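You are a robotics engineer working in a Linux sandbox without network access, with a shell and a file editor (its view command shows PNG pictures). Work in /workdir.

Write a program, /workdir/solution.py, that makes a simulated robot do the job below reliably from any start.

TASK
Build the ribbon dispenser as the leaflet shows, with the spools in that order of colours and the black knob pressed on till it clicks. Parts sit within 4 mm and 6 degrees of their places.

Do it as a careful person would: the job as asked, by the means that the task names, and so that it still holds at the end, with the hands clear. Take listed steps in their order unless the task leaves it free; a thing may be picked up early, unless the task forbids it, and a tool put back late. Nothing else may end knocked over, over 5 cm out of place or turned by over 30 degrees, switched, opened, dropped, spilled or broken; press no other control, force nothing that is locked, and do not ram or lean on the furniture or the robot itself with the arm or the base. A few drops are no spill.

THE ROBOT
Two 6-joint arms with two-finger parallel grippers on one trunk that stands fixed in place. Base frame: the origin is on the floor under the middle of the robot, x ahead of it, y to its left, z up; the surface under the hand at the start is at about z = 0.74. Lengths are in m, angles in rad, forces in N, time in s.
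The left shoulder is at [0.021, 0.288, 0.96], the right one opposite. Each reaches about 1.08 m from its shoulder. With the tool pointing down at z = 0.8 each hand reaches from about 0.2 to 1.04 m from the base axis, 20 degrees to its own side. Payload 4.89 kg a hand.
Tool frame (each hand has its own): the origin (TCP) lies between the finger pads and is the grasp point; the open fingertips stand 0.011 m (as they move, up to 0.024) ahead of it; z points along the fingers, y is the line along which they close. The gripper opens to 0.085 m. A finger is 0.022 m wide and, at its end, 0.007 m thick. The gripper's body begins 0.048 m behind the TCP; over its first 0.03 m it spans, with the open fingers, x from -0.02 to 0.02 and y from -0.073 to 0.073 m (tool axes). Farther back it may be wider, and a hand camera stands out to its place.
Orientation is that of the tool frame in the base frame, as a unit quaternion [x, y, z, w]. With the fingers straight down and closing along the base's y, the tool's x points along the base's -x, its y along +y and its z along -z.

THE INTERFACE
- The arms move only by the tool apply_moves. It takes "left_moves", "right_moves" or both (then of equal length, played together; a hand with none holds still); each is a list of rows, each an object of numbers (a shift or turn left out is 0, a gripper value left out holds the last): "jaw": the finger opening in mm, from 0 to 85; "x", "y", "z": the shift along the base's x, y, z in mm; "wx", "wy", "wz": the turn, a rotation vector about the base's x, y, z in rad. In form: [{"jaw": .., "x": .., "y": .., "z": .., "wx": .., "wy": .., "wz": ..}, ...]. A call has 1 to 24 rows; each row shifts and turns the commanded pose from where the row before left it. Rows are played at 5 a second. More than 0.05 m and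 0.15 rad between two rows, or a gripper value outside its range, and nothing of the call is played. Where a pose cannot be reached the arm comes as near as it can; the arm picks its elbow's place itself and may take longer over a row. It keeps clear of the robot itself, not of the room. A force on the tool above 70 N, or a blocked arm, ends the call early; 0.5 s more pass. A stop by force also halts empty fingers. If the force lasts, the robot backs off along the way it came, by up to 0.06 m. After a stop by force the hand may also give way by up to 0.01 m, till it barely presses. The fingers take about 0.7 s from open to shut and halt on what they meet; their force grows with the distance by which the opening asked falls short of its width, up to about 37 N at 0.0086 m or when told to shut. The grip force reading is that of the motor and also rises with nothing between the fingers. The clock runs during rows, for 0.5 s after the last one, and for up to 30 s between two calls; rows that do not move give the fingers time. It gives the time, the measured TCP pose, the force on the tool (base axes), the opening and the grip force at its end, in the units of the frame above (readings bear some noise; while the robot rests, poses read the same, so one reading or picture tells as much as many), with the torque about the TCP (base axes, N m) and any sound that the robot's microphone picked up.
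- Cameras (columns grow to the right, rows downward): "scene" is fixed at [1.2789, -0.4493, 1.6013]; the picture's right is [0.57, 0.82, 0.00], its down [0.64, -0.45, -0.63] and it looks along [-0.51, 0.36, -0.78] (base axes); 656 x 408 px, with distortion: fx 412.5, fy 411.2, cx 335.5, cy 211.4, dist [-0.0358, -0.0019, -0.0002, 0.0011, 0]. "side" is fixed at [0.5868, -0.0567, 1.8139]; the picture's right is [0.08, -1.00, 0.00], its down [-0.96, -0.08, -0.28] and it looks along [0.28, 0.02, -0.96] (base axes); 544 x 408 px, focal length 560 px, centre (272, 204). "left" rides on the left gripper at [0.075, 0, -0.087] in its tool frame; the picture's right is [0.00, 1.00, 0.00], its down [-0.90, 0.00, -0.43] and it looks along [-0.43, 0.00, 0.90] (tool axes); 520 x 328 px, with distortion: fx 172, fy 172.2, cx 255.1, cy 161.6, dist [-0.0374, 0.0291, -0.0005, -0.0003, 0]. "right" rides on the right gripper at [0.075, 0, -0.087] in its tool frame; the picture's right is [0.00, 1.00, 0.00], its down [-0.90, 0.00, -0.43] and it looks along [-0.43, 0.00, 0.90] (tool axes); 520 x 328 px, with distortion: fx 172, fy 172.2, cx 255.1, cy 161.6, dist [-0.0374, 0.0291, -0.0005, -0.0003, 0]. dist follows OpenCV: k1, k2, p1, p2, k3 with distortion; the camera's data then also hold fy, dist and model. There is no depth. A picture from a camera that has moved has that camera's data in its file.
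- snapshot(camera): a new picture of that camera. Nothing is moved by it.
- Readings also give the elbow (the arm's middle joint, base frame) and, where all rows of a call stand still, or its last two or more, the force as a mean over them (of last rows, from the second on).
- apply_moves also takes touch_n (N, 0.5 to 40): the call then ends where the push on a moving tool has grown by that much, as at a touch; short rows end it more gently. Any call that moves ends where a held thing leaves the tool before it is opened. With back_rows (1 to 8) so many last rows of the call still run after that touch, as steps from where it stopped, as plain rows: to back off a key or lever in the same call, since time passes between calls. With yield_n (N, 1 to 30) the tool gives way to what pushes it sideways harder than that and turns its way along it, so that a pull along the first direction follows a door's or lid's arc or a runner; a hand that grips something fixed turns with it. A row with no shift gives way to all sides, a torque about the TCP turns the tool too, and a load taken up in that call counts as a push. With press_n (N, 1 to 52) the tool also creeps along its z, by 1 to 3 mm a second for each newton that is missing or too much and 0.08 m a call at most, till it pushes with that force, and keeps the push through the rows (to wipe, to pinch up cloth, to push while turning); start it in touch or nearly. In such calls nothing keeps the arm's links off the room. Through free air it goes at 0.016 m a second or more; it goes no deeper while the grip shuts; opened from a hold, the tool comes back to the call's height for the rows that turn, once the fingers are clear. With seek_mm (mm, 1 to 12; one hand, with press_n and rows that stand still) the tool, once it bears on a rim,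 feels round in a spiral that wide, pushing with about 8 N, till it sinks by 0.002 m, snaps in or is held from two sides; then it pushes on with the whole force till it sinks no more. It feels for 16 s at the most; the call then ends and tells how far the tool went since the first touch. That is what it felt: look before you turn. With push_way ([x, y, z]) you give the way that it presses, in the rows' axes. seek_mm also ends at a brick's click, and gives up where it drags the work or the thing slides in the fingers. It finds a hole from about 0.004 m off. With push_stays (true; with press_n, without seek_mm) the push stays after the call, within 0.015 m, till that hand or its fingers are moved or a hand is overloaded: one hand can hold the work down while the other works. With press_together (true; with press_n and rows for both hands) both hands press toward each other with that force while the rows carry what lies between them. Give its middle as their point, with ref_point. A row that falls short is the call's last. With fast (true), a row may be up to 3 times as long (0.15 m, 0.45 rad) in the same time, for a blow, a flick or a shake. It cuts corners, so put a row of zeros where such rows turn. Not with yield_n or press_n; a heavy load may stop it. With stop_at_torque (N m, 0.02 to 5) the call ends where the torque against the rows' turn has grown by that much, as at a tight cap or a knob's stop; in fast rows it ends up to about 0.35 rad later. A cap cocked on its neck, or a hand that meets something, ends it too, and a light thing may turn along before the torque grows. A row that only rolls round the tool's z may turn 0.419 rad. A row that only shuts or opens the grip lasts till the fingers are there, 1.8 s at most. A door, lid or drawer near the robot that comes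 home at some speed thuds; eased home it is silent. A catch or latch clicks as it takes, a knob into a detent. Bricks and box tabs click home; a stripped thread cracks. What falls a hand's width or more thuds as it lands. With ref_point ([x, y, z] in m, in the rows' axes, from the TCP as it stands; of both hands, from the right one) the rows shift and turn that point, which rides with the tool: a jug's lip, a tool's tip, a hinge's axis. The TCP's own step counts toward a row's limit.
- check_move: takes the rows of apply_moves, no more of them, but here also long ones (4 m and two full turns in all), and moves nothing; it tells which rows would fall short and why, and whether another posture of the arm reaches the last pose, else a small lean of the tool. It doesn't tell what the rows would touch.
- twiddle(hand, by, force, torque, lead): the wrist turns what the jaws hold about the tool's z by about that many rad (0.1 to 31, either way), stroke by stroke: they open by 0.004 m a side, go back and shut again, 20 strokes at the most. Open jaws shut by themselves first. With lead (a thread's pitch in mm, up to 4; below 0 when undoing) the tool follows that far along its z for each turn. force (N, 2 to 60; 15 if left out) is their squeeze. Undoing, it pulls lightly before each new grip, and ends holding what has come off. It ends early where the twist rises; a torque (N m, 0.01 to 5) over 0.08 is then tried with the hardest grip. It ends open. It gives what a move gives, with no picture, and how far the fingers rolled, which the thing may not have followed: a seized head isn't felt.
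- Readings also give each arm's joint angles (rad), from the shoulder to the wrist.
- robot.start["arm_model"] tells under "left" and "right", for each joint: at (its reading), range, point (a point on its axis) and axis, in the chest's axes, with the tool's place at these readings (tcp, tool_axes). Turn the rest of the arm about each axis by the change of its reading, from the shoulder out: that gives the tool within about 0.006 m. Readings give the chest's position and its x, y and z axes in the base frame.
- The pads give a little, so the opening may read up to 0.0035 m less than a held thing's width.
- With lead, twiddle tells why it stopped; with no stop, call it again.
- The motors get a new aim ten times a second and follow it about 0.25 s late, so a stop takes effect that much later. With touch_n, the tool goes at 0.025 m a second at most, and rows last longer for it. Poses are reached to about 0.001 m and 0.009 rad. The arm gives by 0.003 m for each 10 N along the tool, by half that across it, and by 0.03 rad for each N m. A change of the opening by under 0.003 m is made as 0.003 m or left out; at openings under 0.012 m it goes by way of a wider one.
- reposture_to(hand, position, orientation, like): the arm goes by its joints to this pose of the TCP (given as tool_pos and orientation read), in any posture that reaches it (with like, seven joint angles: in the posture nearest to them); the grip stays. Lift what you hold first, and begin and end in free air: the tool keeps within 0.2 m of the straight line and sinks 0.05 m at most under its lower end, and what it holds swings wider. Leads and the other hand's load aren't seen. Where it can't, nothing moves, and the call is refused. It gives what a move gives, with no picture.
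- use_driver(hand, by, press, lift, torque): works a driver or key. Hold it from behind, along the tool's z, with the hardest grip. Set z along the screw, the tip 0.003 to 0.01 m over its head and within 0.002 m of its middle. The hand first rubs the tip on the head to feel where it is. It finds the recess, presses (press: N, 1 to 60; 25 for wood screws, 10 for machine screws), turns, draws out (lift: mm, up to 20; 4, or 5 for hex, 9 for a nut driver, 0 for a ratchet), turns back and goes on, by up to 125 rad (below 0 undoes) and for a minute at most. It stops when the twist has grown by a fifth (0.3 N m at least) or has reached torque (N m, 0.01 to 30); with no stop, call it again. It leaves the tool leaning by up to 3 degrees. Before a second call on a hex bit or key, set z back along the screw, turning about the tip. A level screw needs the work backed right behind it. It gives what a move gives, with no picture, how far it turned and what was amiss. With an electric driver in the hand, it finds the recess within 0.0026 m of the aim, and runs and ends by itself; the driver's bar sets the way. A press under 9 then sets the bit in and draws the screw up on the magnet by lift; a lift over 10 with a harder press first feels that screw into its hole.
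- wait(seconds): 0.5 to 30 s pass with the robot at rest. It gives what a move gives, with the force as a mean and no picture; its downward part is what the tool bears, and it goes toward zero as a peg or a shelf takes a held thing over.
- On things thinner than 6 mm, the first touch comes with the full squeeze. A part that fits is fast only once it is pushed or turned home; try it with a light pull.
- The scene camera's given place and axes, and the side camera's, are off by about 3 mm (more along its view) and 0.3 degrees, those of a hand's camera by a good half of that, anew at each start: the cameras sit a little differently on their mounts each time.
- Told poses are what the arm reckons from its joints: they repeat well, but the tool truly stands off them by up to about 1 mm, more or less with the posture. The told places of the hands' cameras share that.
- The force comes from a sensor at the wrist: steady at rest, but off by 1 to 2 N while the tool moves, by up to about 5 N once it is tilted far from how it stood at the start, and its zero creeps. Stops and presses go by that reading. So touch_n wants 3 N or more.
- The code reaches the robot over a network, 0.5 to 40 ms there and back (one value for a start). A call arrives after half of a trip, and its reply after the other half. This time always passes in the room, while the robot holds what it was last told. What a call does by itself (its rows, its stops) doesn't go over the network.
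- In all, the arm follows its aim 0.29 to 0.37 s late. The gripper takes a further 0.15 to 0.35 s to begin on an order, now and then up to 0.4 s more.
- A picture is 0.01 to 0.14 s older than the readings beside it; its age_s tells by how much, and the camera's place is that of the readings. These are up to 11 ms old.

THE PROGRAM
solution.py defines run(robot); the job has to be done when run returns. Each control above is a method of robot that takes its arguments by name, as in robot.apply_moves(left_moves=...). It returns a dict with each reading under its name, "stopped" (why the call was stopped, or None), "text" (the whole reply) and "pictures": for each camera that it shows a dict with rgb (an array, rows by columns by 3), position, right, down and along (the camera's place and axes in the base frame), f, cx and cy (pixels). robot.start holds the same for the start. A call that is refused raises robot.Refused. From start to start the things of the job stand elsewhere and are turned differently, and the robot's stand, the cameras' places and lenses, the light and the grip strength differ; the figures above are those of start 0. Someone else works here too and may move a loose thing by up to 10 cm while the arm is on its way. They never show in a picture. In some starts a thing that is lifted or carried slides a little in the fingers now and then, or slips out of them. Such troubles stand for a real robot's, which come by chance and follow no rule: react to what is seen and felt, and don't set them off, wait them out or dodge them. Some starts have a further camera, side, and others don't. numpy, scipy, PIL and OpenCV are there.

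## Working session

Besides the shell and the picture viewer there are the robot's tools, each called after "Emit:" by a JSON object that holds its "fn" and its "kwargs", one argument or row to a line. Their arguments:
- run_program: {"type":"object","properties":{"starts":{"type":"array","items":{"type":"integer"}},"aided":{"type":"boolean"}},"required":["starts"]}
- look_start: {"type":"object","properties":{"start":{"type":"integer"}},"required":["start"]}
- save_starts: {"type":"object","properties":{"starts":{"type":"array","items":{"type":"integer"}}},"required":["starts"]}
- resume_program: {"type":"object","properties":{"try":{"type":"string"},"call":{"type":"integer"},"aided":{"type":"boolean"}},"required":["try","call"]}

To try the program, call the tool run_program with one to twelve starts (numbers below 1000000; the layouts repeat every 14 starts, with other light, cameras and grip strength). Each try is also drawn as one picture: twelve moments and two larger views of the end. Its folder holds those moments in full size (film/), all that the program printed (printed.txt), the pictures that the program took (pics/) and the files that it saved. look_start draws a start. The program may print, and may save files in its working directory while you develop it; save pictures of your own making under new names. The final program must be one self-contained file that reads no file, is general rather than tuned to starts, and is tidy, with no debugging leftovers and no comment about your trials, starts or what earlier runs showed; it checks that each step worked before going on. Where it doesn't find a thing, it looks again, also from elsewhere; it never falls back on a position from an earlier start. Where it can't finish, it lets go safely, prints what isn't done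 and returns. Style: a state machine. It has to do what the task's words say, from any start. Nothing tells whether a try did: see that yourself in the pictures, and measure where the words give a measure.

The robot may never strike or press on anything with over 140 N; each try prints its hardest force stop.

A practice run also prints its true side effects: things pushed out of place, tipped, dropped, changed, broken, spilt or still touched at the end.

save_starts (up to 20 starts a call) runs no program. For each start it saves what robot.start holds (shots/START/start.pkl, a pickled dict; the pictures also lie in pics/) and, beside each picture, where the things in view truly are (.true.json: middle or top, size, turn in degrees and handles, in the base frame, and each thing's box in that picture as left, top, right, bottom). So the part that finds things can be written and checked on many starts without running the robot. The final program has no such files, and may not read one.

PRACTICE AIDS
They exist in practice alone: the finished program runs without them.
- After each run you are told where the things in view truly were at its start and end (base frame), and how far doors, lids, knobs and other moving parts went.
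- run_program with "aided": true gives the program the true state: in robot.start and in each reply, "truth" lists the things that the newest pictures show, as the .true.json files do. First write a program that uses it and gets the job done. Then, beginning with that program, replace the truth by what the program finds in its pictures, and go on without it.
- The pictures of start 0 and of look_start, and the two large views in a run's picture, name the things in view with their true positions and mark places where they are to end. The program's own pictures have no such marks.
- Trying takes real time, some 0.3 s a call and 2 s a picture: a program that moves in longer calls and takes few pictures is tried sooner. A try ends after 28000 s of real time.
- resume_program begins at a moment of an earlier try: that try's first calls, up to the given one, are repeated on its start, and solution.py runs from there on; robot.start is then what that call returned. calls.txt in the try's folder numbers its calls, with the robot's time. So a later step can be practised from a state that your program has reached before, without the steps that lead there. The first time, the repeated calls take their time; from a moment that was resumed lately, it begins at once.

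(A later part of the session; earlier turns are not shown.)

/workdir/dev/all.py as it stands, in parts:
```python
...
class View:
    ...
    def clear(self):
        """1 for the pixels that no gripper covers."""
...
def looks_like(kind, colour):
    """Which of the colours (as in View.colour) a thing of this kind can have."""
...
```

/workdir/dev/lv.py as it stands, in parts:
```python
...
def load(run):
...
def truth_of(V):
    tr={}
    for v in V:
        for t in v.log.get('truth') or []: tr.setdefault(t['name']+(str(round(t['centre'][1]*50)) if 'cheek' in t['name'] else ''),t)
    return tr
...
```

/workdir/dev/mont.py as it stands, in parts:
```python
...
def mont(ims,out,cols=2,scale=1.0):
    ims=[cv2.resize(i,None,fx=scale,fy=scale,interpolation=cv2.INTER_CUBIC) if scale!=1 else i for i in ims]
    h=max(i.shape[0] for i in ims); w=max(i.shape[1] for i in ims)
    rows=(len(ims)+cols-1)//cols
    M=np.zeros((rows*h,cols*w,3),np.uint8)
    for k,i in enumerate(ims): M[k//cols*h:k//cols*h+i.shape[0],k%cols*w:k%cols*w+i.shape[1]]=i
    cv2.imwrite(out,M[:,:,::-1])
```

```bash
cd /workdir/dev; sed -n 1,240p p6_job.py
```

```text
# ---------------------------------------------------------------- the job

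class Rig:
    """The robot with its newest reading."""

    def __init__(self, robot):
        self.robot, self.reading = robot, robot.start
        self.left, self.right = Hand(self, "left"), Hand(self, "right")
        self.left.other, self.right.other = self.right, self.left
        self.hands = {"left": self.left, "right": self.right}

    def call(self, control, **arguments):
        try:
            self.reading = getattr(self.robot, control)(**arguments)
        except self.robot.Refused as refusal:
            raise Trouble("refused: %s" % refusal)

    def view(self, hand):
        picture = self.robot.snapshot(camera=hand.name)["pictures"][hand.name]
        return View(picture, hand.mount, [(gripper_shape(round(h.width), h is not hand), h.tool) for h in (hand, hand.other)])


def leaned(azimuth, lean=0.0):
    """Tool axes with the camera looking toward the azimuth, and the fingers leaned that way."""
    return turn(Z * azimuth) @ turn(-Y * lean) @ DOWN


def look_pose(target, distance, azimuth, lean, high=12):
    """The tool's pose that shows the target this far off and so many degrees above the picture's middle."""
    axes, slant = leaned(rad(azimuth), rad(lean)), rad(25.5 - high)
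    sight = axes @ [-np.sin(slant), 0, np.cos(slant)]
    return pose(target - distance * sight - axes @ [75, 0, -87], axes)


def hover(tool):
    return shifted(backed(tool, 40), 40 * Z)


def room(tool, width, obstacles):
    """The least distance from the gripper to the obstacles."""
    cloud = carry(tool, gripper_cloud(round(width)))
    least = 99
    for shape, T in obstacles:
        near = cloud[np.linalg.norm(cloud - T[:3, 3], axis=1) < shape.radius + 12]
        if len(near):
            least = min(least, shape.distance(carry(inv(T), near)))
    return least


def lowest(tool, width):
    return (gripper_cloud(round(width)) @ tool[2, :3]).min() + tool[2, 3]


class Job:
    def __init__(self, robot):
        self.rig = Rig(robot)
        self.left, self.right = self.rig.left, self.rig.right
        self.base = Part("base", "base", base_shape(), base_grasps())
        cheek, spool = (cheek_shape(), cheek_grasps()), (spool_shape(), spool_grasps())
        self.cheeks = [Part(name + " cheek", "cheek", *cheek, pose(MORTISE * [side, 1, 1]))
                       for name, side in (("left", -1), ("right", 1))]
        self.spools = [Part(colour + " spool", "spool", *spool) for colour in ("purple", "teal", "yellow", "pink", "red")]
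        for i, part in enumerate(self.spools):
            part.seat = pose(AXLE + (i - 2) * PITCH * X, ALONG_AXLE)
        self.spindle = Part("spindle", "spindle", spindle_shape(), spindle_grasps(), pose(AXLE, ALONG_AXLE))
        self.knob = Part("knob", "knob", knob_shape(), knob_grasps(), pose(AXLE - 87.5 * X, frame_zy(-X, Y)))
        self.bar = Part("guide bar", "bar", bar_shape(), bar_grasps(), pose(NOTCH, ALONG_AXLE))
        self.parts = self.cheeks + self.spools + [self.spindle, self.knob, self.bar]
        self.fixtures = []

    # ------------------------------------------------------------ where things are

    def others(self, *but):
        """Shapes and poses of all known things but these."""
        for hand in (self.left, self.right):
            if hand.held:
                hand.held.pose = hand.tool @ hand.grip
        for part in self.parts:
            if part.fitted:
                part.pose = self.base.pose @ part.seat
        return [(part.shape, part.pose) for part in [self.base] + self.parts
                if part.pose is not None and part not in but]

    def assembly(self):
        return [(self.base.shape, self.base.pose)] + [(p.shape, self.base.pose @ p.seat) for p in self.parts if p.fitted]

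    def fit_base(self, view, slack):
        """The base's pose by this view, or None if too little of it is in sight."""
        fit = Fit(self.base.shape, self.base.pose, [view], slack, others=self.others(self.base))
        note("base", fit, view, self.base.pose)
        if fit.tried < 150:
            return None
        if fit.share < 0.55:
            raise Trouble("the base is not where it was")
        return fit.pose

    def track_held(self, hand, views):
        """Measures how the part sits between the pads; it may have slid or swung there."""
        part, best = hand.held, None
        for slide, swing in ((0, 0), (5, 0), (10, 0), (0, .2), (0, -.2), (6, .2), (6, -.2)):
            pivot = tip_ahead(hand.width) - 9
            guess = hand.tool @ pose((0, 0, pivot + slide), turn(Y * swing)) @ pose((0, 0, -pivot)) @ hand.grip
            fit = Fit(part.shape, guess, views, (4, 0.5, 4, .015, .1, .03), others=self.others(part),
                      axes=hand.tool[:3, :3], pivot=carry(hand.tool, (0, 0, pivot)))
            if not best or fit.share > best.share + 0.03:
                best = fit
            if best.share > 0.8:
                break
        note("held " + part.name, best, views[-1], hand.tool @ hand.grip)
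        if best.share < 0.45:
            raise Trouble("the %s is not in the hand as it was taken" % part.name)
        hand.grip = inv(hand.tool) @ best.pose

    def measure(self, hand):
        """Measures the base and the held part in the same pictures, one from each hand."""
        own, helper = self.rig.view(hand), self.rig.view(hand.other)
        loose, tight = (4, 4, 1, .003, .003, .03), (2, 2, 1.5, .003, .003, .005)
        seen = self.fit_base(own, loose)
        if seen is None:
            seen = self.fit_base(helper, loose)
            if seen is None:
                raise Trouble("the base is out of sight")
            self.base.pose = seen
        else:
            self.base.pose = seen
            again = self.fit_base(helper, tight)
            if again is not None:
                helper.told = seen @ inv(again) @ helper.told
        self.track_held(hand, [own, helper])

    # ------------------------------------------------------------ moving about

    def travel(self, hand, goal, jaw=None, height=135):
        """Up, across above everything on the table, and down."""
        level = TABLE + height
        start, way = hand.aim, []
        if gap(start, goal)[0] > 25 or gap(start, goal)[1] > 0.3:
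            way = [shifted(T, (level - T[2, 3]) * Z) for T in (start, goal) if T[2, 3] < level - 5]
        hand.go(*way, goal, step=30 if hand.held else 45, jaw=jaw)

    def park(self, hand):
        goal = pose((640, 380 * hand.side, TABLE + 200), DOWN)
        if gap(hand.aim, goal)[0] > 5:
            self.travel(hand, goal)

    def watch(self, hand, point, azimuth, lean=30, distance=240):
        """Brings the hand's camera to look at this point of the base's frame, from the robot's side."""
        azimuth = np.degrees(bearing(self.base.pose[:3, 1])) - hand.side * azimuth
        self.travel(hand, look_pose(carry(self.base.pose, point), distance, azimuth, lean, 3), jaw=85)

    # ------------------------------------------------------------ planning

    def seats(self, part, grip):
        """Tool poses that put the part, held like this, in its place."""
        seat = self.base.pose @ part.seat
        if not part.round:
            return [seat @ inv(grip)]
        up = Z - 0.33 * (part.kind == "bar") * self.base.pose[:3, 1]
        return [pose(seat[:3, 3], frame_zy(seat[:3, 2], up)) @ inv(pose(grip[:3, 3], frame_zy(flip * grip[:3, 2], -Z)))
                for flip in ((1, -1) if part.kind in ("spool", "bar") else (1,))]

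    def way_in(self, part):
        """The shift from the part's seat to where it starts toward it."""
        along = self.base.pose[:3, 0]
        return {"cheek": 30 * Z, "spool": 60 * Z, "bar": 36 * Z, "spindle": 180 * along, "knob": -26 * along}[part.kind]

    def seat_for(self, hand, part, grip, width, margin):
        """The tool's pose at the seat, if the hand can fit the part with this grip."""
        if {"spindle": self.right, "knob": self.left}.get(part.kind, hand) is hand:
            for tool in sorted(self.seats(part, grip), key=lambda T: T[1, 0] * -hand.side):
                if (lean_of(tool) < (70 if part.kind == "knob" else 38) and lowest(tool, width) > TABLE + 12
                        and room(tool, width + 5, self.assembly()) > margin
                        and hand.reaches(tool, shifted(tool, self.way_in(part)), shifted(tool, 90 * Z))):
                    return tool

    def fitting_grasps(self, hand, part):
        return [grasp for grasp in part.grasps
                if self.seat_for(hand, part, inv(grasp.tools[0]), grasp.width, 1.2) is not None]

    def handover(self, giver, tool, width, grasps):
        """For a part held with this tool pose: the other hand's grasp and tool pose, and where the two meet."""
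        holding = [(gripper_shape(round(width)), tool)]
        for grasp in sorted(grasps, key=lambda grasp: grasp.cost):
            for taking in grasp.tools:
                crosswise = abs(taking[:3, 2] @ tool[:3, 2]) < 0.25 and abs(taking[:3, 1] @ tool[:3, 1]) < 0.13
                if (crosswise and all(room(backed(taking, by), opening, holding) > 3 for by, opening in
                                      ((0, grasp.width), (0, grasp.opening), (25, grasp.opening)))
                        and all(room(backed(tool, by), width + 12, [(gripper_shape(round(grasp.width)), taking)]) > 3
                                for by in (0, 20))):
                    meeting = self.meeting(giver, tool, taking)
                    if meeting is not None:
                        return grasp, taking, meeting

    def meeting(self, giver, giving, taking):
        """The part's pose beside the base in which both hands reach it, each leaning toward the other."""
        middle = carry(self.base.pose, (-150 * giver.side, 10, 0)) * [1, 1, 0] + (TABLE + 95) * Z
        local = frame_zy(giving[:3, 2] + taking[:3, 2], giving[:3, 2] - taking[:3, 2])
        for azimuth, lean in product((0, 20, -20), (10, 0, -10)):
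            toward = heading(rad(azimuth - 90 * giver.side))
            T = pose(middle, turn(np.cross(toward, Z) * rad(lean)) @ frame_zy(-Z, toward) @ local.T)
            if all(hand.reaches(T @ tool, backed(T @ tool, 60)) and lowest(T @ tool, 60) > TABLE + 60
                   for hand, tool in ((giver, giving), (giver.other, taking))):
                return T

    def rest_pose(self, hand, part, tool, width, on_side):
        """A pose on the bare table in which the hand can leave the part: on its face, or on its side to roll."""
        spot, up = self.spare_spot(part), -tool[:3, 2]
        faces = {"cheek": (X, -X), "spool": (Z, -Z), "knob": (Z,)}.get(part.kind, ())
        for top in [up * [1, 1, 0]] * (part.kind in ("knob", "spindle", "bar")) if on_side else faces:
            if np.linalg.norm(top) > 0.1 and angle_between(top, up) < rad(52):
                for azimuth in rad([0, 30, -30, 60, -60, 90, -90, 180]):
                    ahead = heading(bearing(hand.outward(spot)) + azimuth)
                    T = pose(spot, frame_zy(Z, np.cross(Z, ahead)) @ frame_zy(top, tool[:3, 1]).T)
                    T = shifted(T, (TABLE - part.shape.lowest(T)) * Z)
                    if (lowest(T @ tool, width) > TABLE + 1 and room(T @ tool, width + 14, self.others(part)) > 6
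                            and hand.reaches(T @ tool, hover(T @ tool))):
                        return T

    def spare_spot(self, part):
        return carry(self.base.pose, (0, 112, 0))

    def routes(self, part):
        """The ways from a grasp to the part's seat, each with its cost and a test of whether it is open."""
        fitting = {hand: self.fitting_grasps(hand, part) for hand in (self.left, self.right)}
        routes = [("fit", 0, lambda hand, grasp: grasp in fitting[hand])]
        if part.kind in ("cheek", "spool"):
            routes.append(("hand over", 40, lambda hand, grasp: self.handover(
                hand, grasp.tools[0], grasp.width, fitting[hand.other])))
        for cost, on_side in ((70, False), (95, True)):
            routes.append(("lay down", cost, lambda hand, grasp, on_side=on_side: self.rest_pose(
                hand, part, grasp.tools[0], grasp.width, on_side) is not None))
        return [(name, cost, lru_cache(None)(test)) for name, cost, test in routes], fitting

    def choose(self, part, routes):
        """The cheapest route, hand, grasp and tool pose (in the part's frame) to take the part where it lies."""
        if part.round:
            up = Z if abs(part.pose[2, 2]) < 0.997 else X
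            part.pose = pose(part.pose[:3, 3], frame_zy(part.pose[:3, 2], up))
        options = []
        for hand, grasp in product((self.right, self.left), part.grasps):
```

```bash
cd /workdir/dev; sed -n 241,470p p6_job.py
```

```text
            outward, far = hand.outward(part.pose[:3, 3]), np.linalg.norm((part.pose[:3, 3] - hand.pivots[0])[:2])
            for tool in grasp.tools:
                T = part.pose @ tool
                if lean_of(T) < 52 and far < 1100:
                    cost = grasp.cost + 0.7 * lean_of(T) + 3 * (1 + T[:3, 0] @ outward) + far / 40
                    options += [(cost + extra, route, is_open, hand, grasp, tool) for route, extra, is_open in routes]
        obstacles, best = self.others(part) + self.fixtures, None
        for cost, route, is_open, hand, grasp, tool in sorted(options, key=lambda option: option[0]):
            if best and cost > best[0]:
                break
            T = part.pose @ tool
            floor = min(lowest(T, grasp.width), lowest(T, grasp.opening)) - TABLE
            cost += 10 * (floor < 7)
            if floor < 0.8 or (best and cost > best[0]) or not is_open(hand, grasp) or not hand.reaches(T, hover(T)):
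                continue
            clear = min(room(backed(T, by), grasp.opening, obstacles) for by in (0, 15, 32))
            cost += 8 * max(0, 5 - clear)
            if clear > 0.8 and (not best or cost < best[0]):
                best = cost, route, hand, grasp, tool
        if not best:
            raise Trouble("no way to take the " + part.name)
        return best[1:]

    # ------------------------------------------------------------ picking up and handing over

    def refit(self, part, views, reaches):
        level = 0.003 if part is self.base else 0.08
        fit = Fit(part.shape, part.pose, views, (6, 6, 3, level, level, .1), reaches, self.others(part))
        note(part.name, fit, views[-1], part.pose)
        if fit.share < 0.4:
            raise Trouble("the %s is not where it was" % part.name)
        moved, part.pose = gap(fit.pose, part.pose), fit.pose
        return moved

    def pick(self, part, routes):
        """Looks from above and from close by, and closes a hand on the part."""
        for _ in range(3):
            route, hand, grasp, tool = self.choose(part, routes)
            self.park(hand.other)
            self.travel(hand, hover(part.pose @ tool), jaw=85)
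            views = [self.rig.view(hand)]
            distance, angle = self.refit(part, views, (5, 3, 2, 1.5))
            if distance < 6 and angle < 0.1:
                break
        hand.go(backed(part.pose @ tool, 32), jaw=grasp.opening)
        self.refit(part, views + [self.rig.view(hand)], (3, 2, 1.5))
        self.close_on(hand, part, grasp, tool, 7)
        return route, hand, grasp, tool

    def close_on(self, hand, part, grasp, tool, short=0):
        """Advances along the fingers and shuts them; they may stop that much short, on what the part lies on."""
        goal = part.pose @ tool
        hand.go(backed(goal, 30))
        hand.settle(backed(goal, 30), within=1.0)
        if hand.go(shifted(hand.aim, 30 * goal[:3, 2]), step=5, touch=6):
            if gap(hand.tool, goal)[0] > short:
                raise Trouble("the fingers met something on their way round the " + part.name)
            hand.go(backed(hand.aim, 0.5 + tip_ahead(grasp.width) - tip_ahead(grasp.opening)))
        off = inv(goal) @ hand.tool
        hand.jaw(0)
        note("closed %s %.1f" % (part.name, hand.width), hand.force, off[:3, 3], "lean %.0f" % lean_of(goal))
        if not grasp.width - 4 < hand.width < grasp.width + 2:
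            hand.jaw(grasp.opening)
            raise Trouble("the fingers did not close on the " + part.name)
        hand.held, hand.grip = part, inv(tool @ pose(off[:3, 3] * [1, 0, 1], turn(turn_of(off) * Y)))

    def release(self, hand, wider=12, back=45):
        part = hand.held
        part.pose, hand.held = hand.tool @ hand.grip, None
        hand.jaw(hand.width + wider)
        hand.go(backed(hand.aim, back), step=20)

    def acquire(self, part):
        """Gets the part into a hand that can fit it: directly, by way of the other hand, or of the table."""
        routes, fitting = self.routes(part)
        for _ in range(3):
            route, hand, grasp, tool = self.pick(part, routes)
            hand.go(shifted(hand.aim, 18 * Z), step=8)
            if route == "fit":
                return hand
            if route == "hand over":
                return self.hand_over(hand, *self.handover(hand, tool, grasp.width, fitting[hand.other]))
            self.put_down(hand)
        raise Trouble("no grasp from which to fit the " + part.name)

    def hand_over(self, giver, grasp, tool, meeting):
        part, taker = giver.held, giver.other
        self.travel(giver, meeting @ inv(giver.grip))
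        self.travel(taker, backed(meeting @ tool, 60), jaw=grasp.opening)
        self.track_held(giver, [self.rig.view(taker), self.rig.view(giver)])
        part.pose = giver.tool @ giver.grip
        self.close_on(taker, part, grasp, tool)
        self.release(giver)
        return taker

    def put_down(self, hand):
        part = hand.held
        rests = (self.rest_pose(hand, part, inv(hand.grip), hand.width, on_side) for on_side in (False, True))
        rest = next((T for T in rests if T is not None), None)
        if rest is None:
            raise Trouble("nowhere to lay the %s down" % part.name)
        goal = rest @ inv(hand.grip)
        self.travel(hand, shifted(goal, 14 * Z))
        hand.go(shifted(goal, -5 * Z), step=2, touch=4)
        hand.go(shifted(hand.aim, -1.2 * Z))
        self.release(hand)

    # ------------------------------------------------------------ the steps

    def set_base(self, goal):
        hand = self.pick(self.base, [("slide", 0, lambda hand, grasp: hand.reaches(goal @ grasp.tools[0]))])[1]
        goal = goal @ inv(hand.grip)
        hand.go(shifted(goal, (hand.aim[2, 3] - goal[2, 3]) * Z), step=12)
        self.release(hand)

    def calibrate(self, hand):
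        self.park(hand.other)
        views = []
        for azimuth, lean in ((-45, 0), (0, 28), (50, 0), (90, 25), (130, 0)):
            self.travel(hand, look_pose(self.base.pose[:3, 3], 185, -hand.side * azimuth, lean), jaw=85, height=90)
            views.append(self.rig.view(hand))
        fit = Fit(self.base.shape, self.base.pose, views, [6, 6, 3, .002, .002, .05], reaches=(6, 4, 3, 2, 1.5, 1.5),
                  free_mount=True, others=self.others(self.base))
        note("calibrate", fit, views[0], self.base.pose, hand.mount[:3, 3], turn_of(hand.mount) * 1e3)
        self.base.pose = fit.pose

    def seat(self, hand):
        tool = self.seat_for(hand, hand.held, hand.grip, hand.width, -0.5)
        if tool is None:
            raise Trouble("the %s sits badly in the hand" % hand.held.name)
        return tool

    def push_home(self, hand, seat, way, forces):
        """Advances to the seat, feeling for the opening if it meets a rim, and tells whether it got there."""
        def short():
            return (seat[:3, 3] - hand.tool[:3, 3]) @ way
        for force in forces:
            before = short()
            hand.go(shifted(hand.aim, (before + 2 + 0.35 * force) * way), step=3, touch=force)
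            note("push", force, "%.1f" % short(), hand.tool[:3, 3] - seat[:3, 3], hand.force)
            if short() > 3 and before - short() < 1.5:
                hand.play([{}] * 3, press_n=force, push_way=list(way), seek_mm=3)
                note("seek", "%.1f" % short(), hand.tool[:3, 3] - seat[:3, 3], hand.force)
            if short() < 3:
                return True
        return False

    def lower_in(self, hand, rim, bias=np.zeros(3)):
        """Lowers the held part into its seat, whose rim it meets that far above it."""
        part = hand.held
        self.travel(hand, shifted(self.seat(hand), self.way_in(part) + bias), height=150)
        self.watch(hand.other, part.seat[:3, 3] + 20 * Z, 70 if part.kind == "cheek" else 45)
        for _ in range(3):
            self.measure(hand)
            above = shifted(self.seat(hand), self.way_in(part) + bias)
            hand.go(above)
            hand.settle(above, hand.grip[:3, 3], within=0.7)
            if not hand.go(shifted(hand.aim, (rim + 4) * Z - self.way_in(part)), step=5, touch=6):
                self.measure(hand)
                seat = self.seat(hand)
                hand.go(shifted(seat, (rim + 4) * Z))
                hand.settle(shifted(seat, (rim + 4) * Z), hand.grip[:3, 3], (1, 1, 0.25))
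                note("over", (hand.tool @ hand.grip - seat @ hand.grip)[:3, 3], turn_of(hand.tool @ inv(seat)) * 1e3)
                if self.push_home(hand, seat, -Z, (8, 10, 12)):
                    self.release(hand, 10)
                    part.fitted = True
                    return
            note("again", hand.tool[:3, 3] - self.seat(hand)[:3, 3])
            hand.go(shifted(hand.aim, (above[2, 3] - hand.aim[2, 3]) * Z), step=10)
        raise Trouble("the %s does not go into its place" % part.name)

    def fit_cheek(self, part):
        self.lower_in(self.acquire(part), 14)

    def fit_spool(self, part):
        inward = -1.8 * np.trunc(part.seat[0, 3] / (1.9 * PITCH))
        self.lower_in(self.acquire(part), 11, inward * self.base.pose[:3, 0])

    def fit_bar(self, part):
        self.lower_in(self.acquire(part), 16)

    def fit_spindle(self, part):
        hand = self.acquire(part)
        self.travel(hand, shifted(self.seat(hand), self.way_in(part)))
        self.watch(hand.other, AXLE + 80 * X, 30)
        for _ in range(2):
            self.measure(hand)
            start, tip = shifted(self.seat(hand), self.way_in(part) * 172 / 180), carry(hand.grip, -90 * Z)
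            hand.go(start)
            hand.settle(start, tip, [1, 0, 1])
        seat, along = self.seat(hand), self.base.pose[:3, 0]
        note("start", carry(hand.tool, tip) - carry(start, tip), turn_of(hand.tool @ inv(start)) * 1e3)
        for _ in range(4):
            left = (hand.tool[:3, 3] - seat[:3, 3]) @ along
            touched = hand.go(shifted(hand.aim, -(left + 3) * along), step=5, touch=4)
            note("in", touched, hand.tool[:3, 3] - seat[:3, 3], hand.force)
            if (hand.tool[:3, 3] - seat[:3, 3]) @ along < 3:
                break
        self.measure(hand)
        note("after", carry(inv(self.base.pose), (hand.tool @ hand.grip)[:3, 3]))
        self.release(hand)
        part.fitted = True

    def fit_knob(self, part):
        hand = self.acquire(part)
        backer = hand.other
        self.park(backer)
        self.travel(hand, shifted(self.seat(hand), self.way_in(part)))
        self.watch(backer, AXLE - 70 * X, 30)
        for _ in range(2):
            self.measure(hand)
            start, mouth = shifted(self.seat(hand), self.way_in(part) * 18 / 26), carry(hand.grip, -10 * Z)
            hand.go(start)
            hand.settle(start, mouth, [1, 0, 1])
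        seat, along = self.seat(hand), self.base.pose[:3, 0]
        self.others()
        self.spindle.pose = pose(self.spindle.pose[:3, 3], frame_zy(along, Z))
        grasp = self.spindle.grasps[0]
        tool = min(grasp.tools, key=lambda T: lean_of(self.spindle.pose @ T))
        tool = shifted(tool, 2.5 * Z)
        self.travel(backer, backed(self.spindle.pose @ tool, 45), jaw=grasp.opening)
        self.close_on(backer, self.spindle, grasp, tool)
        for force in (6, 15, 25, 38):
            touched = hand.go(shifted(hand.aim, (24 + force * 0.5 + (hand.tool[:3, 3] - seat[:3, 3]) @ -along - 18) * along), step=2, touch=force)
            note("press", force, touched, hand.tool[:3, 3] - seat[:3, 3], hand.force, backer.force, extra(self.rig.reading))
            if "click" in self.rig.reading["text"]:
                break
        self.release(hand)
        self.release(backer)
        part.fitted = True
```

```bash
cd /workdir/dev; cat dev_hooks.py e6.py lv.py tf.py mk.sh sim_plan.py mont.py base.py
```

```text
# ---- development hooks
import pickle
np.set_printoptions(precision=1,suppress=True,linewidth=200)
LOG=[]; NOTES=[]; RIG=[]
def extra(reading): return [l for l in reading['text'].split('\n') if not l.startswith(('t:','left_','right_','chest','left joints','right joints'))]
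def note(*a):
    out=['%.0f'%RIG[0].reading['t']] if RIG else []
    fit=None
    for x in a:
        if isinstance(x,Fit): fit=x; out.append('share %.2f n %d at %s'%(x.share,x.count,x.pose[:3,3]))
        elif isinstance(x,View):
            out.append('v%d'%getattr(x,'index',-1))
            if fit is not None and hasattr(x,'index'): LOG[x.index].setdefault('fits',[]).append((a[0],fit.pose,x.camera))
        elif isinstance(x,np.ndarray) and x.shape==(4,4) and fit is not None: out.append('d %s %s'%(fit.pose[:3,3]-x[:3,3],np.degrees(turn_of(fit.pose@inv(x)))))
        else: out.append(str(x))
    NOTES.append(' '.join(out))
_view=Rig.view; _init=Rig.__init__
class Tap:
    def __init__(s,robot): s.r=robot; s.start=robot.start; s.Refused=robot.Refused; s.last=None
    def __getattr__(s,k):
        f=getattr(s.r,k)
        def g(**a):
            s.last=f(**a)
            if k!='snapshot':
                e=extra(s.last)
                if e and not all('as much as was asked' in l for l in e): note('   !',[l[:150] for l in e])
            return s.last
        return g
def view_(s,hand):
    v=_view(s,hand); v.index=len(LOG); o=s.robot.last
    LOG.append(dict(tag='',cam=hand.name,pic=o['pictures'][hand.name],read={k:x for k,x in s.reading.items() if k not in('pictures','truth','arm_model')},truth=o.get('truth'),mount=v.mount.copy()))
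    return v
def init_(s,robot): _init(s,Tap(robot)); RIG[:]=[s]
Rig.view=view_; Rig.__init__=init_
def dump():
    pickle.dump(LOG,open('log.pkl','wb')); open('notes.txt','w').write('\n'.join(NOTES)+'\n')
def from_truth(job,truth):
    ch=[]
    for t in truth:
        c=np.array(t['centre'])*1e3; n=t['name']; R=turn(Z*rad(t.get('yaw',0)))
        if n=='dispenser base': job.base.pose=pose((c[0],c[1],760),R)
        if 'spool' in n and 'board' not in n: [p for p in job.spools if p.name.split()[0]==n.split()[0]][0].pose=pose(c)
        if 'cheek' in n: ch.append(pose(c-19*Z,R))
        if n=='spindle': job.spindle.pose=pose(c,frame_zy(-R[:,1],Z))
        if 'guide' in n: job.bar.pose=pose(c,frame_zy(R[:,1],Z))
        if 'knob' in n: job.knob.pose=pose(c)
    for p,T in zip(job.cheeks,ch): p.pose=T
def run(robot):
    job=Job(robot); truth=robot.start['truth']; from_truth(job,truth)
    ys=[t['centre'][1]*1e3+k for t in truth for n,k in(('spool board',-125),('frame board',120)) if t['name']==n]
    if len(ys)==1: ys.append(ys[0]+320)
    try:
        job.set_base(pose((765,np.mean(ys),760),turn(Z*rad(-90))))
        job.calibrate(job.left); job.calibrate(job.right)
        for p in job.parts:
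            try: getattr(job,'fit_'+p.kind)(p)
            except Trouble as e:
                note('TROUBLE',p.name,e); print(p.name,str(e)[:90])
                for h in(job.left,job.right):
                    if h.held: h.held=None
                    h.jaw(min(85,h.width+12)); job.park(h)
                p.pose=None
                if p.kind in('cheek','spindle'): break
        job.park(job.right); job.park(job.left)
    except Trouble as e: note('TROUBLE',e); print(e)
    finally: dump()
"""load a run's log as views of the current code"""
import pickle,sys
exec(open('/workdir/dev/all.py').read())
from mont import mont
np.set_printoptions(precision=1,suppress=True,linewidth=200)
def load(run):
    L=pickle.load(open('/workdir/runs/%s/log.pkl'%run,'rb')); V=[]
    for l in L:
        r=l['read']; bl=[]
        for h in('left','right'):
            T=pose(np.array(r[h+'_tool_pos'])*1e3,Rotation.from_quat(r[h+'_orientation']).as_matrix())
            bl.append((gripper_shape(round(r[h+'_grip_width']*1e3),h!=l['cam']),T))
            if h==l['cam']: tool=T
        v=View(l['pic'],l.get('mount'),bl); v.tool=tool; v.log=l; V.append(v)
    return V
def draw(v,items,size=(420,320),pad=14,gain=1.5,dots=True):
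    pts=[v.pixels(carry(T,v.visible_edges(s,T)[0])) for s,T in items]; a=np.vstack(pts)
    if not len(a): return cv2.resize(v.rgb,size)
    x0,y0=np.maximum(a.min(0)-pad,0).astype(int); x1,y1=(a.max(0)+pad).astype(int)
    im=(255*np.clip(v.rgb[y0:y1,x0:x1]/255.,0,1)**(1/gain)).astype(np.uint8)
    zoom=min(size[0]/im.shape[1],size[1]/im.shape[0])
    im=cv2.resize(im,None,fx=zoom,fy=zoom,interpolation=cv2.INTER_CUBIC)
    if dots:
      for p in a: cv2.circle(im,tuple(np.round(((p-[x0,y0]+.5)*zoom-.5)*16).astype(int)),12,(0,255,255),-1,cv2.LINE_AA,4)
    return im
SH=dict(knob=knob_shape(),bar=bar_shape(),spindle=spindle_shape(),cheek=cheek_shape(),spool=spool_shape(),base=base_shape())
def fits(v):
    return [(s,T) for n,T,cam in v.log.get('fits',[]) for k,s in SH.items() if k in n]
def truth_of(V):
    tr={}
    for v in V:
        for t in v.log.get('truth') or []: tr.setdefault(t['name']+(str(round(t['centre'][1]*50)) if 'cheek' in t['name'] else ''),t)
    return tr
def true_pose(t):
    c=np.array(t['centre'])*1e3; n=t['name']; R=turn(Z*rad(t.get('yaw',0)))
    if n=='dispenser base': return 'base',pose((c[0],c[1],760),R)
    if 'satin' in n: return 'spool',pose(c)
    if 'cheek' in n: return 'cheek',pose(c-17*Z,R)
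    if n=='spindle': return 'spindle',pose(c,frame_zy(-R[:,1],Z))
    if 'guide' in n: return 'bar',pose(c,frame_zy(R[:,1],Z))
    if 'knob' in n: return 'knob',pose(c)
    return n,pose(c,R)
exec(open('/workdir/dev/lv.py').read())
import time
SH['leaflet']=leaflet_shape()
def test(run,kinds,idx=None,verbose=True):
    V=load(run); tr=truth_of(V); V=[V[i] for i in idx] if idx else V
    truth={}
    for t in tr.values():
        k,T=true_pose(t)
        if k=='leaflet': T=pose((T[:3,3]-96*T[:3,1])*[1,1,0]+740*Z,T[:3,:3])
        truth.setdefault(k,[]).append(T)
    others=[]
    for kind,n in (('base',1),('leaflet',1),('spool',5),('cheek',2),('spindle',1),('bar',1),('knob',1)):
        if kind in kinds:
            t0=time.time(); F=search(kind,SH[kind],V,others,wanted=n); out=[]
            for j,f in enumerate(F[:n+1]):
                T=min(truth[kind],key=lambda T:gap(T,f.pose)[0]); d=gap(T,f.pose)
                a=np.degrees(d[1] if kind in('base','cheek','leaflet') else np.arccos(np.clip(abs(T[:3,2]@f.pose[:3,2]) if kind in('spool','bar') else T[:3,2]@f.pose[:3,2],-1,1)))
                out.append('%s%.0fmm %.0f° s%.2f n%d t%.2f sc%.0f'%('NEXT ' if j==n else '',d[0],a,f.share,f.count,f.tint,f.score))
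            print(run[4:],kind,'%.0fs'%(time.time()-t0),' | '.join(out if n<3 else out[-2:]),flush=True)
        others+=[(SH[kind],T) for T in truth.get(kind,[])]
if __name__=='__main__':
    for r in sys.argv[2:]: test(r,sys.argv[1].split(','))
#!/bin/bash
cd /workdir/dev; for f in p[0-9]_*.py; do cat $f; echo; echo; done > all.py
cat all.py dev_hooks.py "$@" > ../solution.py
import pickle,sys,time,json,glob
src=open('/workdir/dev/all.py').read()+open('/workdir/dev/dev_hooks.py').read(); exec(src)
class Fake:
    class Refused(Exception): pass
def job_for(k):
    r=Fake(); r.start=pickle.load(open('/workdir/shots/%d/start.pkl'%k,'rb'))
    truth={}
    for f in glob.glob('/workdir/shots/%d/**/*.true.json'%k,recursive=True):
        d=json.load(open(f)); d=d if isinstance(d,list) else d['things']
        for t in d: truth[(t['name'],tuple(t['centre']))]=t
    job=Job(r); from_truth(job,truth.values()); return job,list(truth.values())
if __name__=='__main__':
  for k in map(int,sys.argv[1:]):
    job,truth=job_for(k)
    job.base.pose=pose((765,-30,760),turn(Z*rad(-90)))
    for part in job.parts:
        if part.pose is None: continue
        t=time.time(); routes,fitting=job.routes(part)
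        for rep in range(2):
          try:
            r,h,g,tool=job.choose(part,routes); T=part.pose@tool
            print(k,part.name,[len(f) for f in fitting.values()],h.name,'route',r,'w',g.width,'cost',g.cost,'lean %.0f'%lean_of(T),'cam',T[:3,0].round(1),'floor %.1f'%(lowest(T,g.width)-740),'%.1fs'%(time.time()-t))
            if r!='lay down': break
            part.pose=[T for T in (job.rest_pose(h,part,tool,g.width,o) for o in(False,True)) if T is not None][0]
          except Trouble as e: print(k,part.name,e); break
        part.fitted=True
import sys,pickle,numpy as np,cv2
def mont(ims,out,cols=2,scale=1.0):
    ims=[cv2.resize(i,None,fx=scale,fy=scale,interpolation=cv2.INTER_CUBIC) if scale!=1 else i for i in ims]
    h=max(i.shape[0] for i in ims); w=max(i.shape[1] for i in ims)
    rows=(len(ims)+cols-1)//cols
    M=np.zeros((rows*h,cols*w,3),np.uint8)
    for k,i in enumerate(ims): M[k//cols*h:k//cols*h+i.shape[0],k%cols*w:k%cols*w+i.shape[1]]=i
    cv2.imwrite(out,M[:,:,::-1])
import numpy as np, cv2, pickle, time
from scipy.spatial.transform import Rotation as Rot
def Rz(a): return Rot.from_rotvec([0,0,a]).as_matrix()
def Ry(a): return Rot.from_rotvec([0,a,0]).as_matrix()
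def Rx(a): return Rot.from_rotvec([a,0,0]).as_matrix()
DOWN=np.diag([-1.,1,-1])
D=np.radians
class B:
    def __init__(s,robot):
        s.r=robot; s.last=robot.start; s.log=[]
    def pose(s,h):
        return np.array(s.last[h+'_tool_pos']),Rot.from_quat(s.last[h+'_orientation']).as_matrix()
    def rows(s,h,p,R,jaw=None,step=.045,rstep=.14):
        p0,R0=s.pose(h)
        if R is None: R=R0
        d=np.array(p)-p0; w=Rot.from_matrix(R@R0.T).as_rotvec()
        n=max(1,int(np.ceil(max(np.linalg.norm(d)/step,np.linalg.norm(w)/rstep))))
        row=dict(x=d[0]*1e3/n,y=d[1]*1e3/n,z=d[2]*1e3/n,wx=w[0]/n,wy=w[1]/n,wz=w[2]/n)
        if jaw is not None: row['jaw']=jaw
        return [dict(row) for _ in range(n)]
    def mv(s,h,p,R=None,jaw=None,step=.045,**kw):
        rows=s.rows(h,p,R,jaw,step)
        for i in range(0,len(rows),24):
            s.last=s.r.apply_moves(**{h+'_moves':rows[i:i+24]},**kw)
            if s.last['stopped']: print('STOP',s.last['stopped']); break
        q,Q=s.pose(h)
        print(h,'t',s.last['t'],'err',np.round((q-p)*1e3,1),'rot',None if R is None else np.round(Rot.from_matrix(Q@R.T).as_rotvec(),3),'F',s.last[h+'_contact_force'])
        return s.last
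    def jaw(s,h,w):
        s.last=s.r.apply_moves(**{h+'_moves':[{'jaw':w}]})
        print(h,'jaw',w,s.last[h+'_grip_width'],s.last[h+'_finger_force'])
    def snap(s,c,tag=''):
        o=s.r.snapshot(camera=c)
        s.log.append(dict(tag=tag,cam=c,pic=o['pictures'][c],read={k:v for k,v in s.last.items() if k!='pictures'},truth=o.get('truth')))
        return o
    def save(s):
        pickle.dump(s.log,open('log.pkl','wb'))
    def look(s,h,target,dist,az,el,tag='',roll=0):
        # camera looks at target from direction az (where the camera looks toward), pitch el below the horizon
        along=np.array([np.cos(az)*np.cos(el),np.sin(az)*np.cos(el),-np.sin(el)])
        a=np.arctan2(.43,.9026)
        R=Rz(az)@Ry(-(np.pi/2-el-a))@DOWN
        R=Rot.from_rotvec(along*roll).as_matrix()@R
        c=np.array(target)-along*dist
        p=c-R@np.array([.075,0,-.087])
        s.mv(h,p,R)
        s.snap(h,tag)
```

View /workdir/start0/pics/000_scene.png

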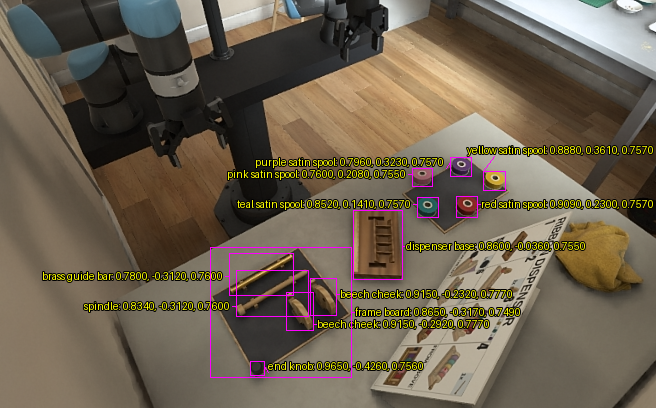

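```bash
cd /workdir/dev; export OMP_NUM_THREADS=1; ./mk.sh e6.py; cat > /tmp/a.py <<'E'
exec(open('/workdir/dev/lv.py').read())
V=load('005_start3'); tr=truth_of(V)
for t in tr.values(): print(t['name'],t['centre'],t.get('yaw'),t.get('size'))
ims=[]
for i in (1,2,4):
    v=V[i]; ims.append(v.rgb)
    m=np.dstack([looks_like('bar',v.colour),looks_like('spindle',v.colour),looks_like('table',v.colour)])*255*v.clear[...,None]
    ims.append(m.astype(np.uint8))
mont(ims,'/workdir/v/a.png',2,1.5)
E
python3 /tmp/a.py
```

```text
Traceback (most recent call last):
  File "/tmp/a.py", line 1, in <module>
    exec(open('/workdir/dev/lv.py').read())
    ~~~~^^^^^^^^^^^^^^^^^^^^^^^^^^^^^^^^^^^
  File "<string>", line 4, in <module>
ModuleNotFoundError: No module named 'mont'
```

View /workdir/v/a.png

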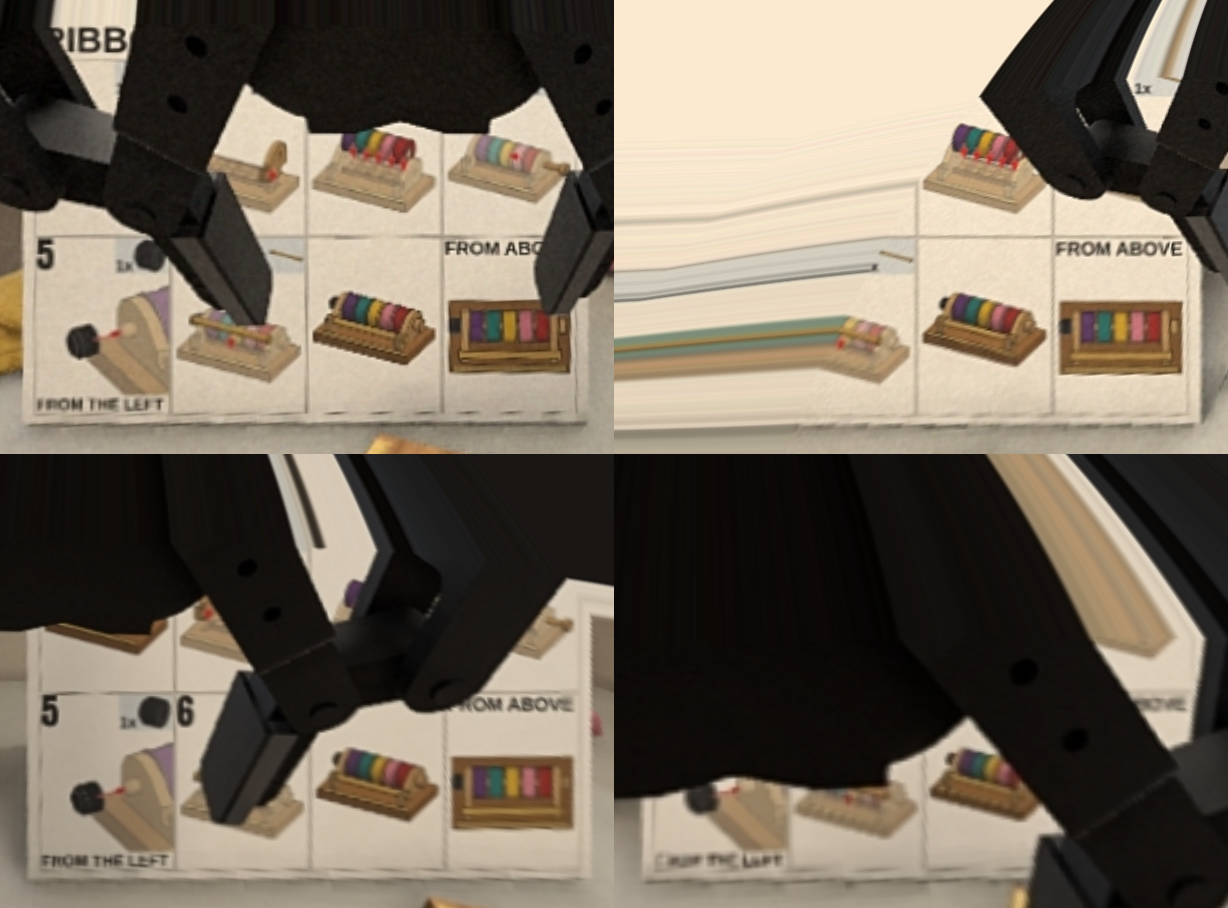

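```bash
cd /workdir/dev; export OMP_NUM_THREADS=1 PYTHONPATH=/workdir/dev; python3 /tmp/a.py
```

```text
Traceback (most recent call last):
  File "/tmp/a.py", line 1, in <module>
    exec(open('/workdir/dev/lv.py').read())
    ~~~~^^^^^^^^^^^^^^^^^^^^^^^^^^^^^^^^^^^
  File "<string>", line 3, in <module>
  File "<string>", line 4, in <module>
ModuleNotFoundError: No module named 'cv2'
```

View /workdir/v/a.png

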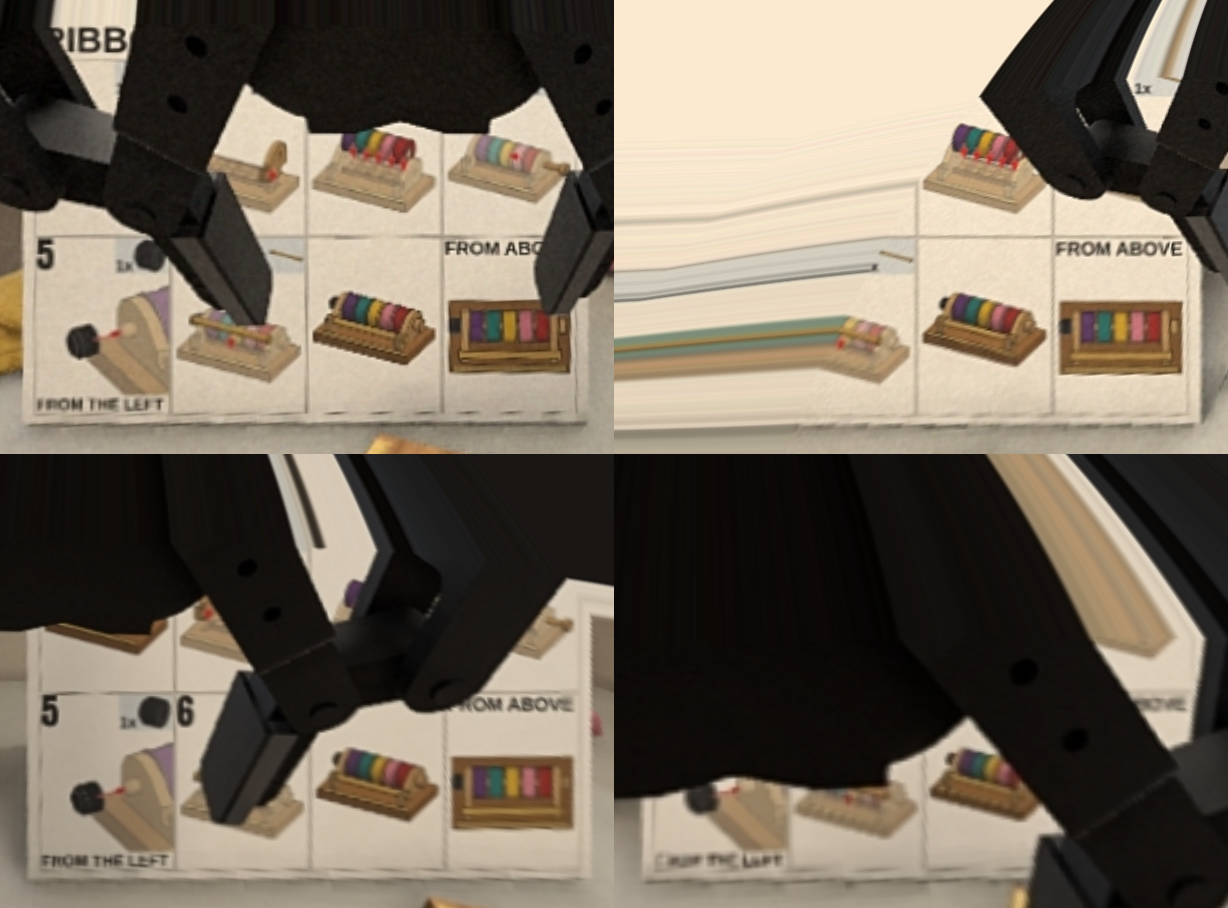

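```bash
cd /workdir/dev; echo $PYTHONPATH; sed -i '2a sys.path.insert(0,"/workdir/dev")' lv.py; cat > /workdir/dev/py <<'E'
#!/bin/bash
cd /workdir/dev; OMP_NUM_THREADS=1 OPENBLAS_NUM_THREADS=1 exec python3 "$@"
E
chmod +x py; rm /workdir/v/a.png; ./py /tmp/a.py
```

```text
dispenser base [0.837, -0.081, 0.755] 156.0 [0.192, 0.114, 0.031]
purple satin spool [0.76, 0.245, 0.757] -90.0 [0.052, 0.052, 0.022]
teal satin spool [0.822, 0.061, 0.755] 13.0 [0.052, 0.052, 0.022]
yellow satin spool [0.844, 0.287, 0.757] -90.0 [0.052, 0.052, 0.022]
pink satin spool [0.711, 0.101, 0.756] 125.0 [0.052, 0.052, 0.022]
red satin spool [0.844, 0.203, 0.757] -90.0 [0.052, 0.052, 0.022]
beech cheek [0.823, -0.288, 0.777] -80.0 [0.012, 0.086, 0.062]
beech cheek [0.834, -0.347, 0.777] -80.0 [0.012, 0.086, 0.062]
spindle [0.757, -0.381, 0.76] 10.0 [0.024, 0.024, 0.18]
brass guide bar [0.704, -0.39, 0.76] -170.0 [0.018, 0.018, 0.162]
end knob [0.984, -0.451, 0.75] -69.0 [0.025, 0.025, 0.02]
frame board [0.789, -0.38, 0.749] -80.0 [0.24, 0.22, 0.018]
spool board [0.802, 0.203, 0.743] -90.0 [0.25, 0.165, 0.006]
leaflet [1.076, -0.019, 0.873] -95.0 [0.42, 0.193, 0.265]
yellow t-shirt [1.154, 0.323, 0.762] None None
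pink cloth [1.247, -0.462, 0.755] None None
```

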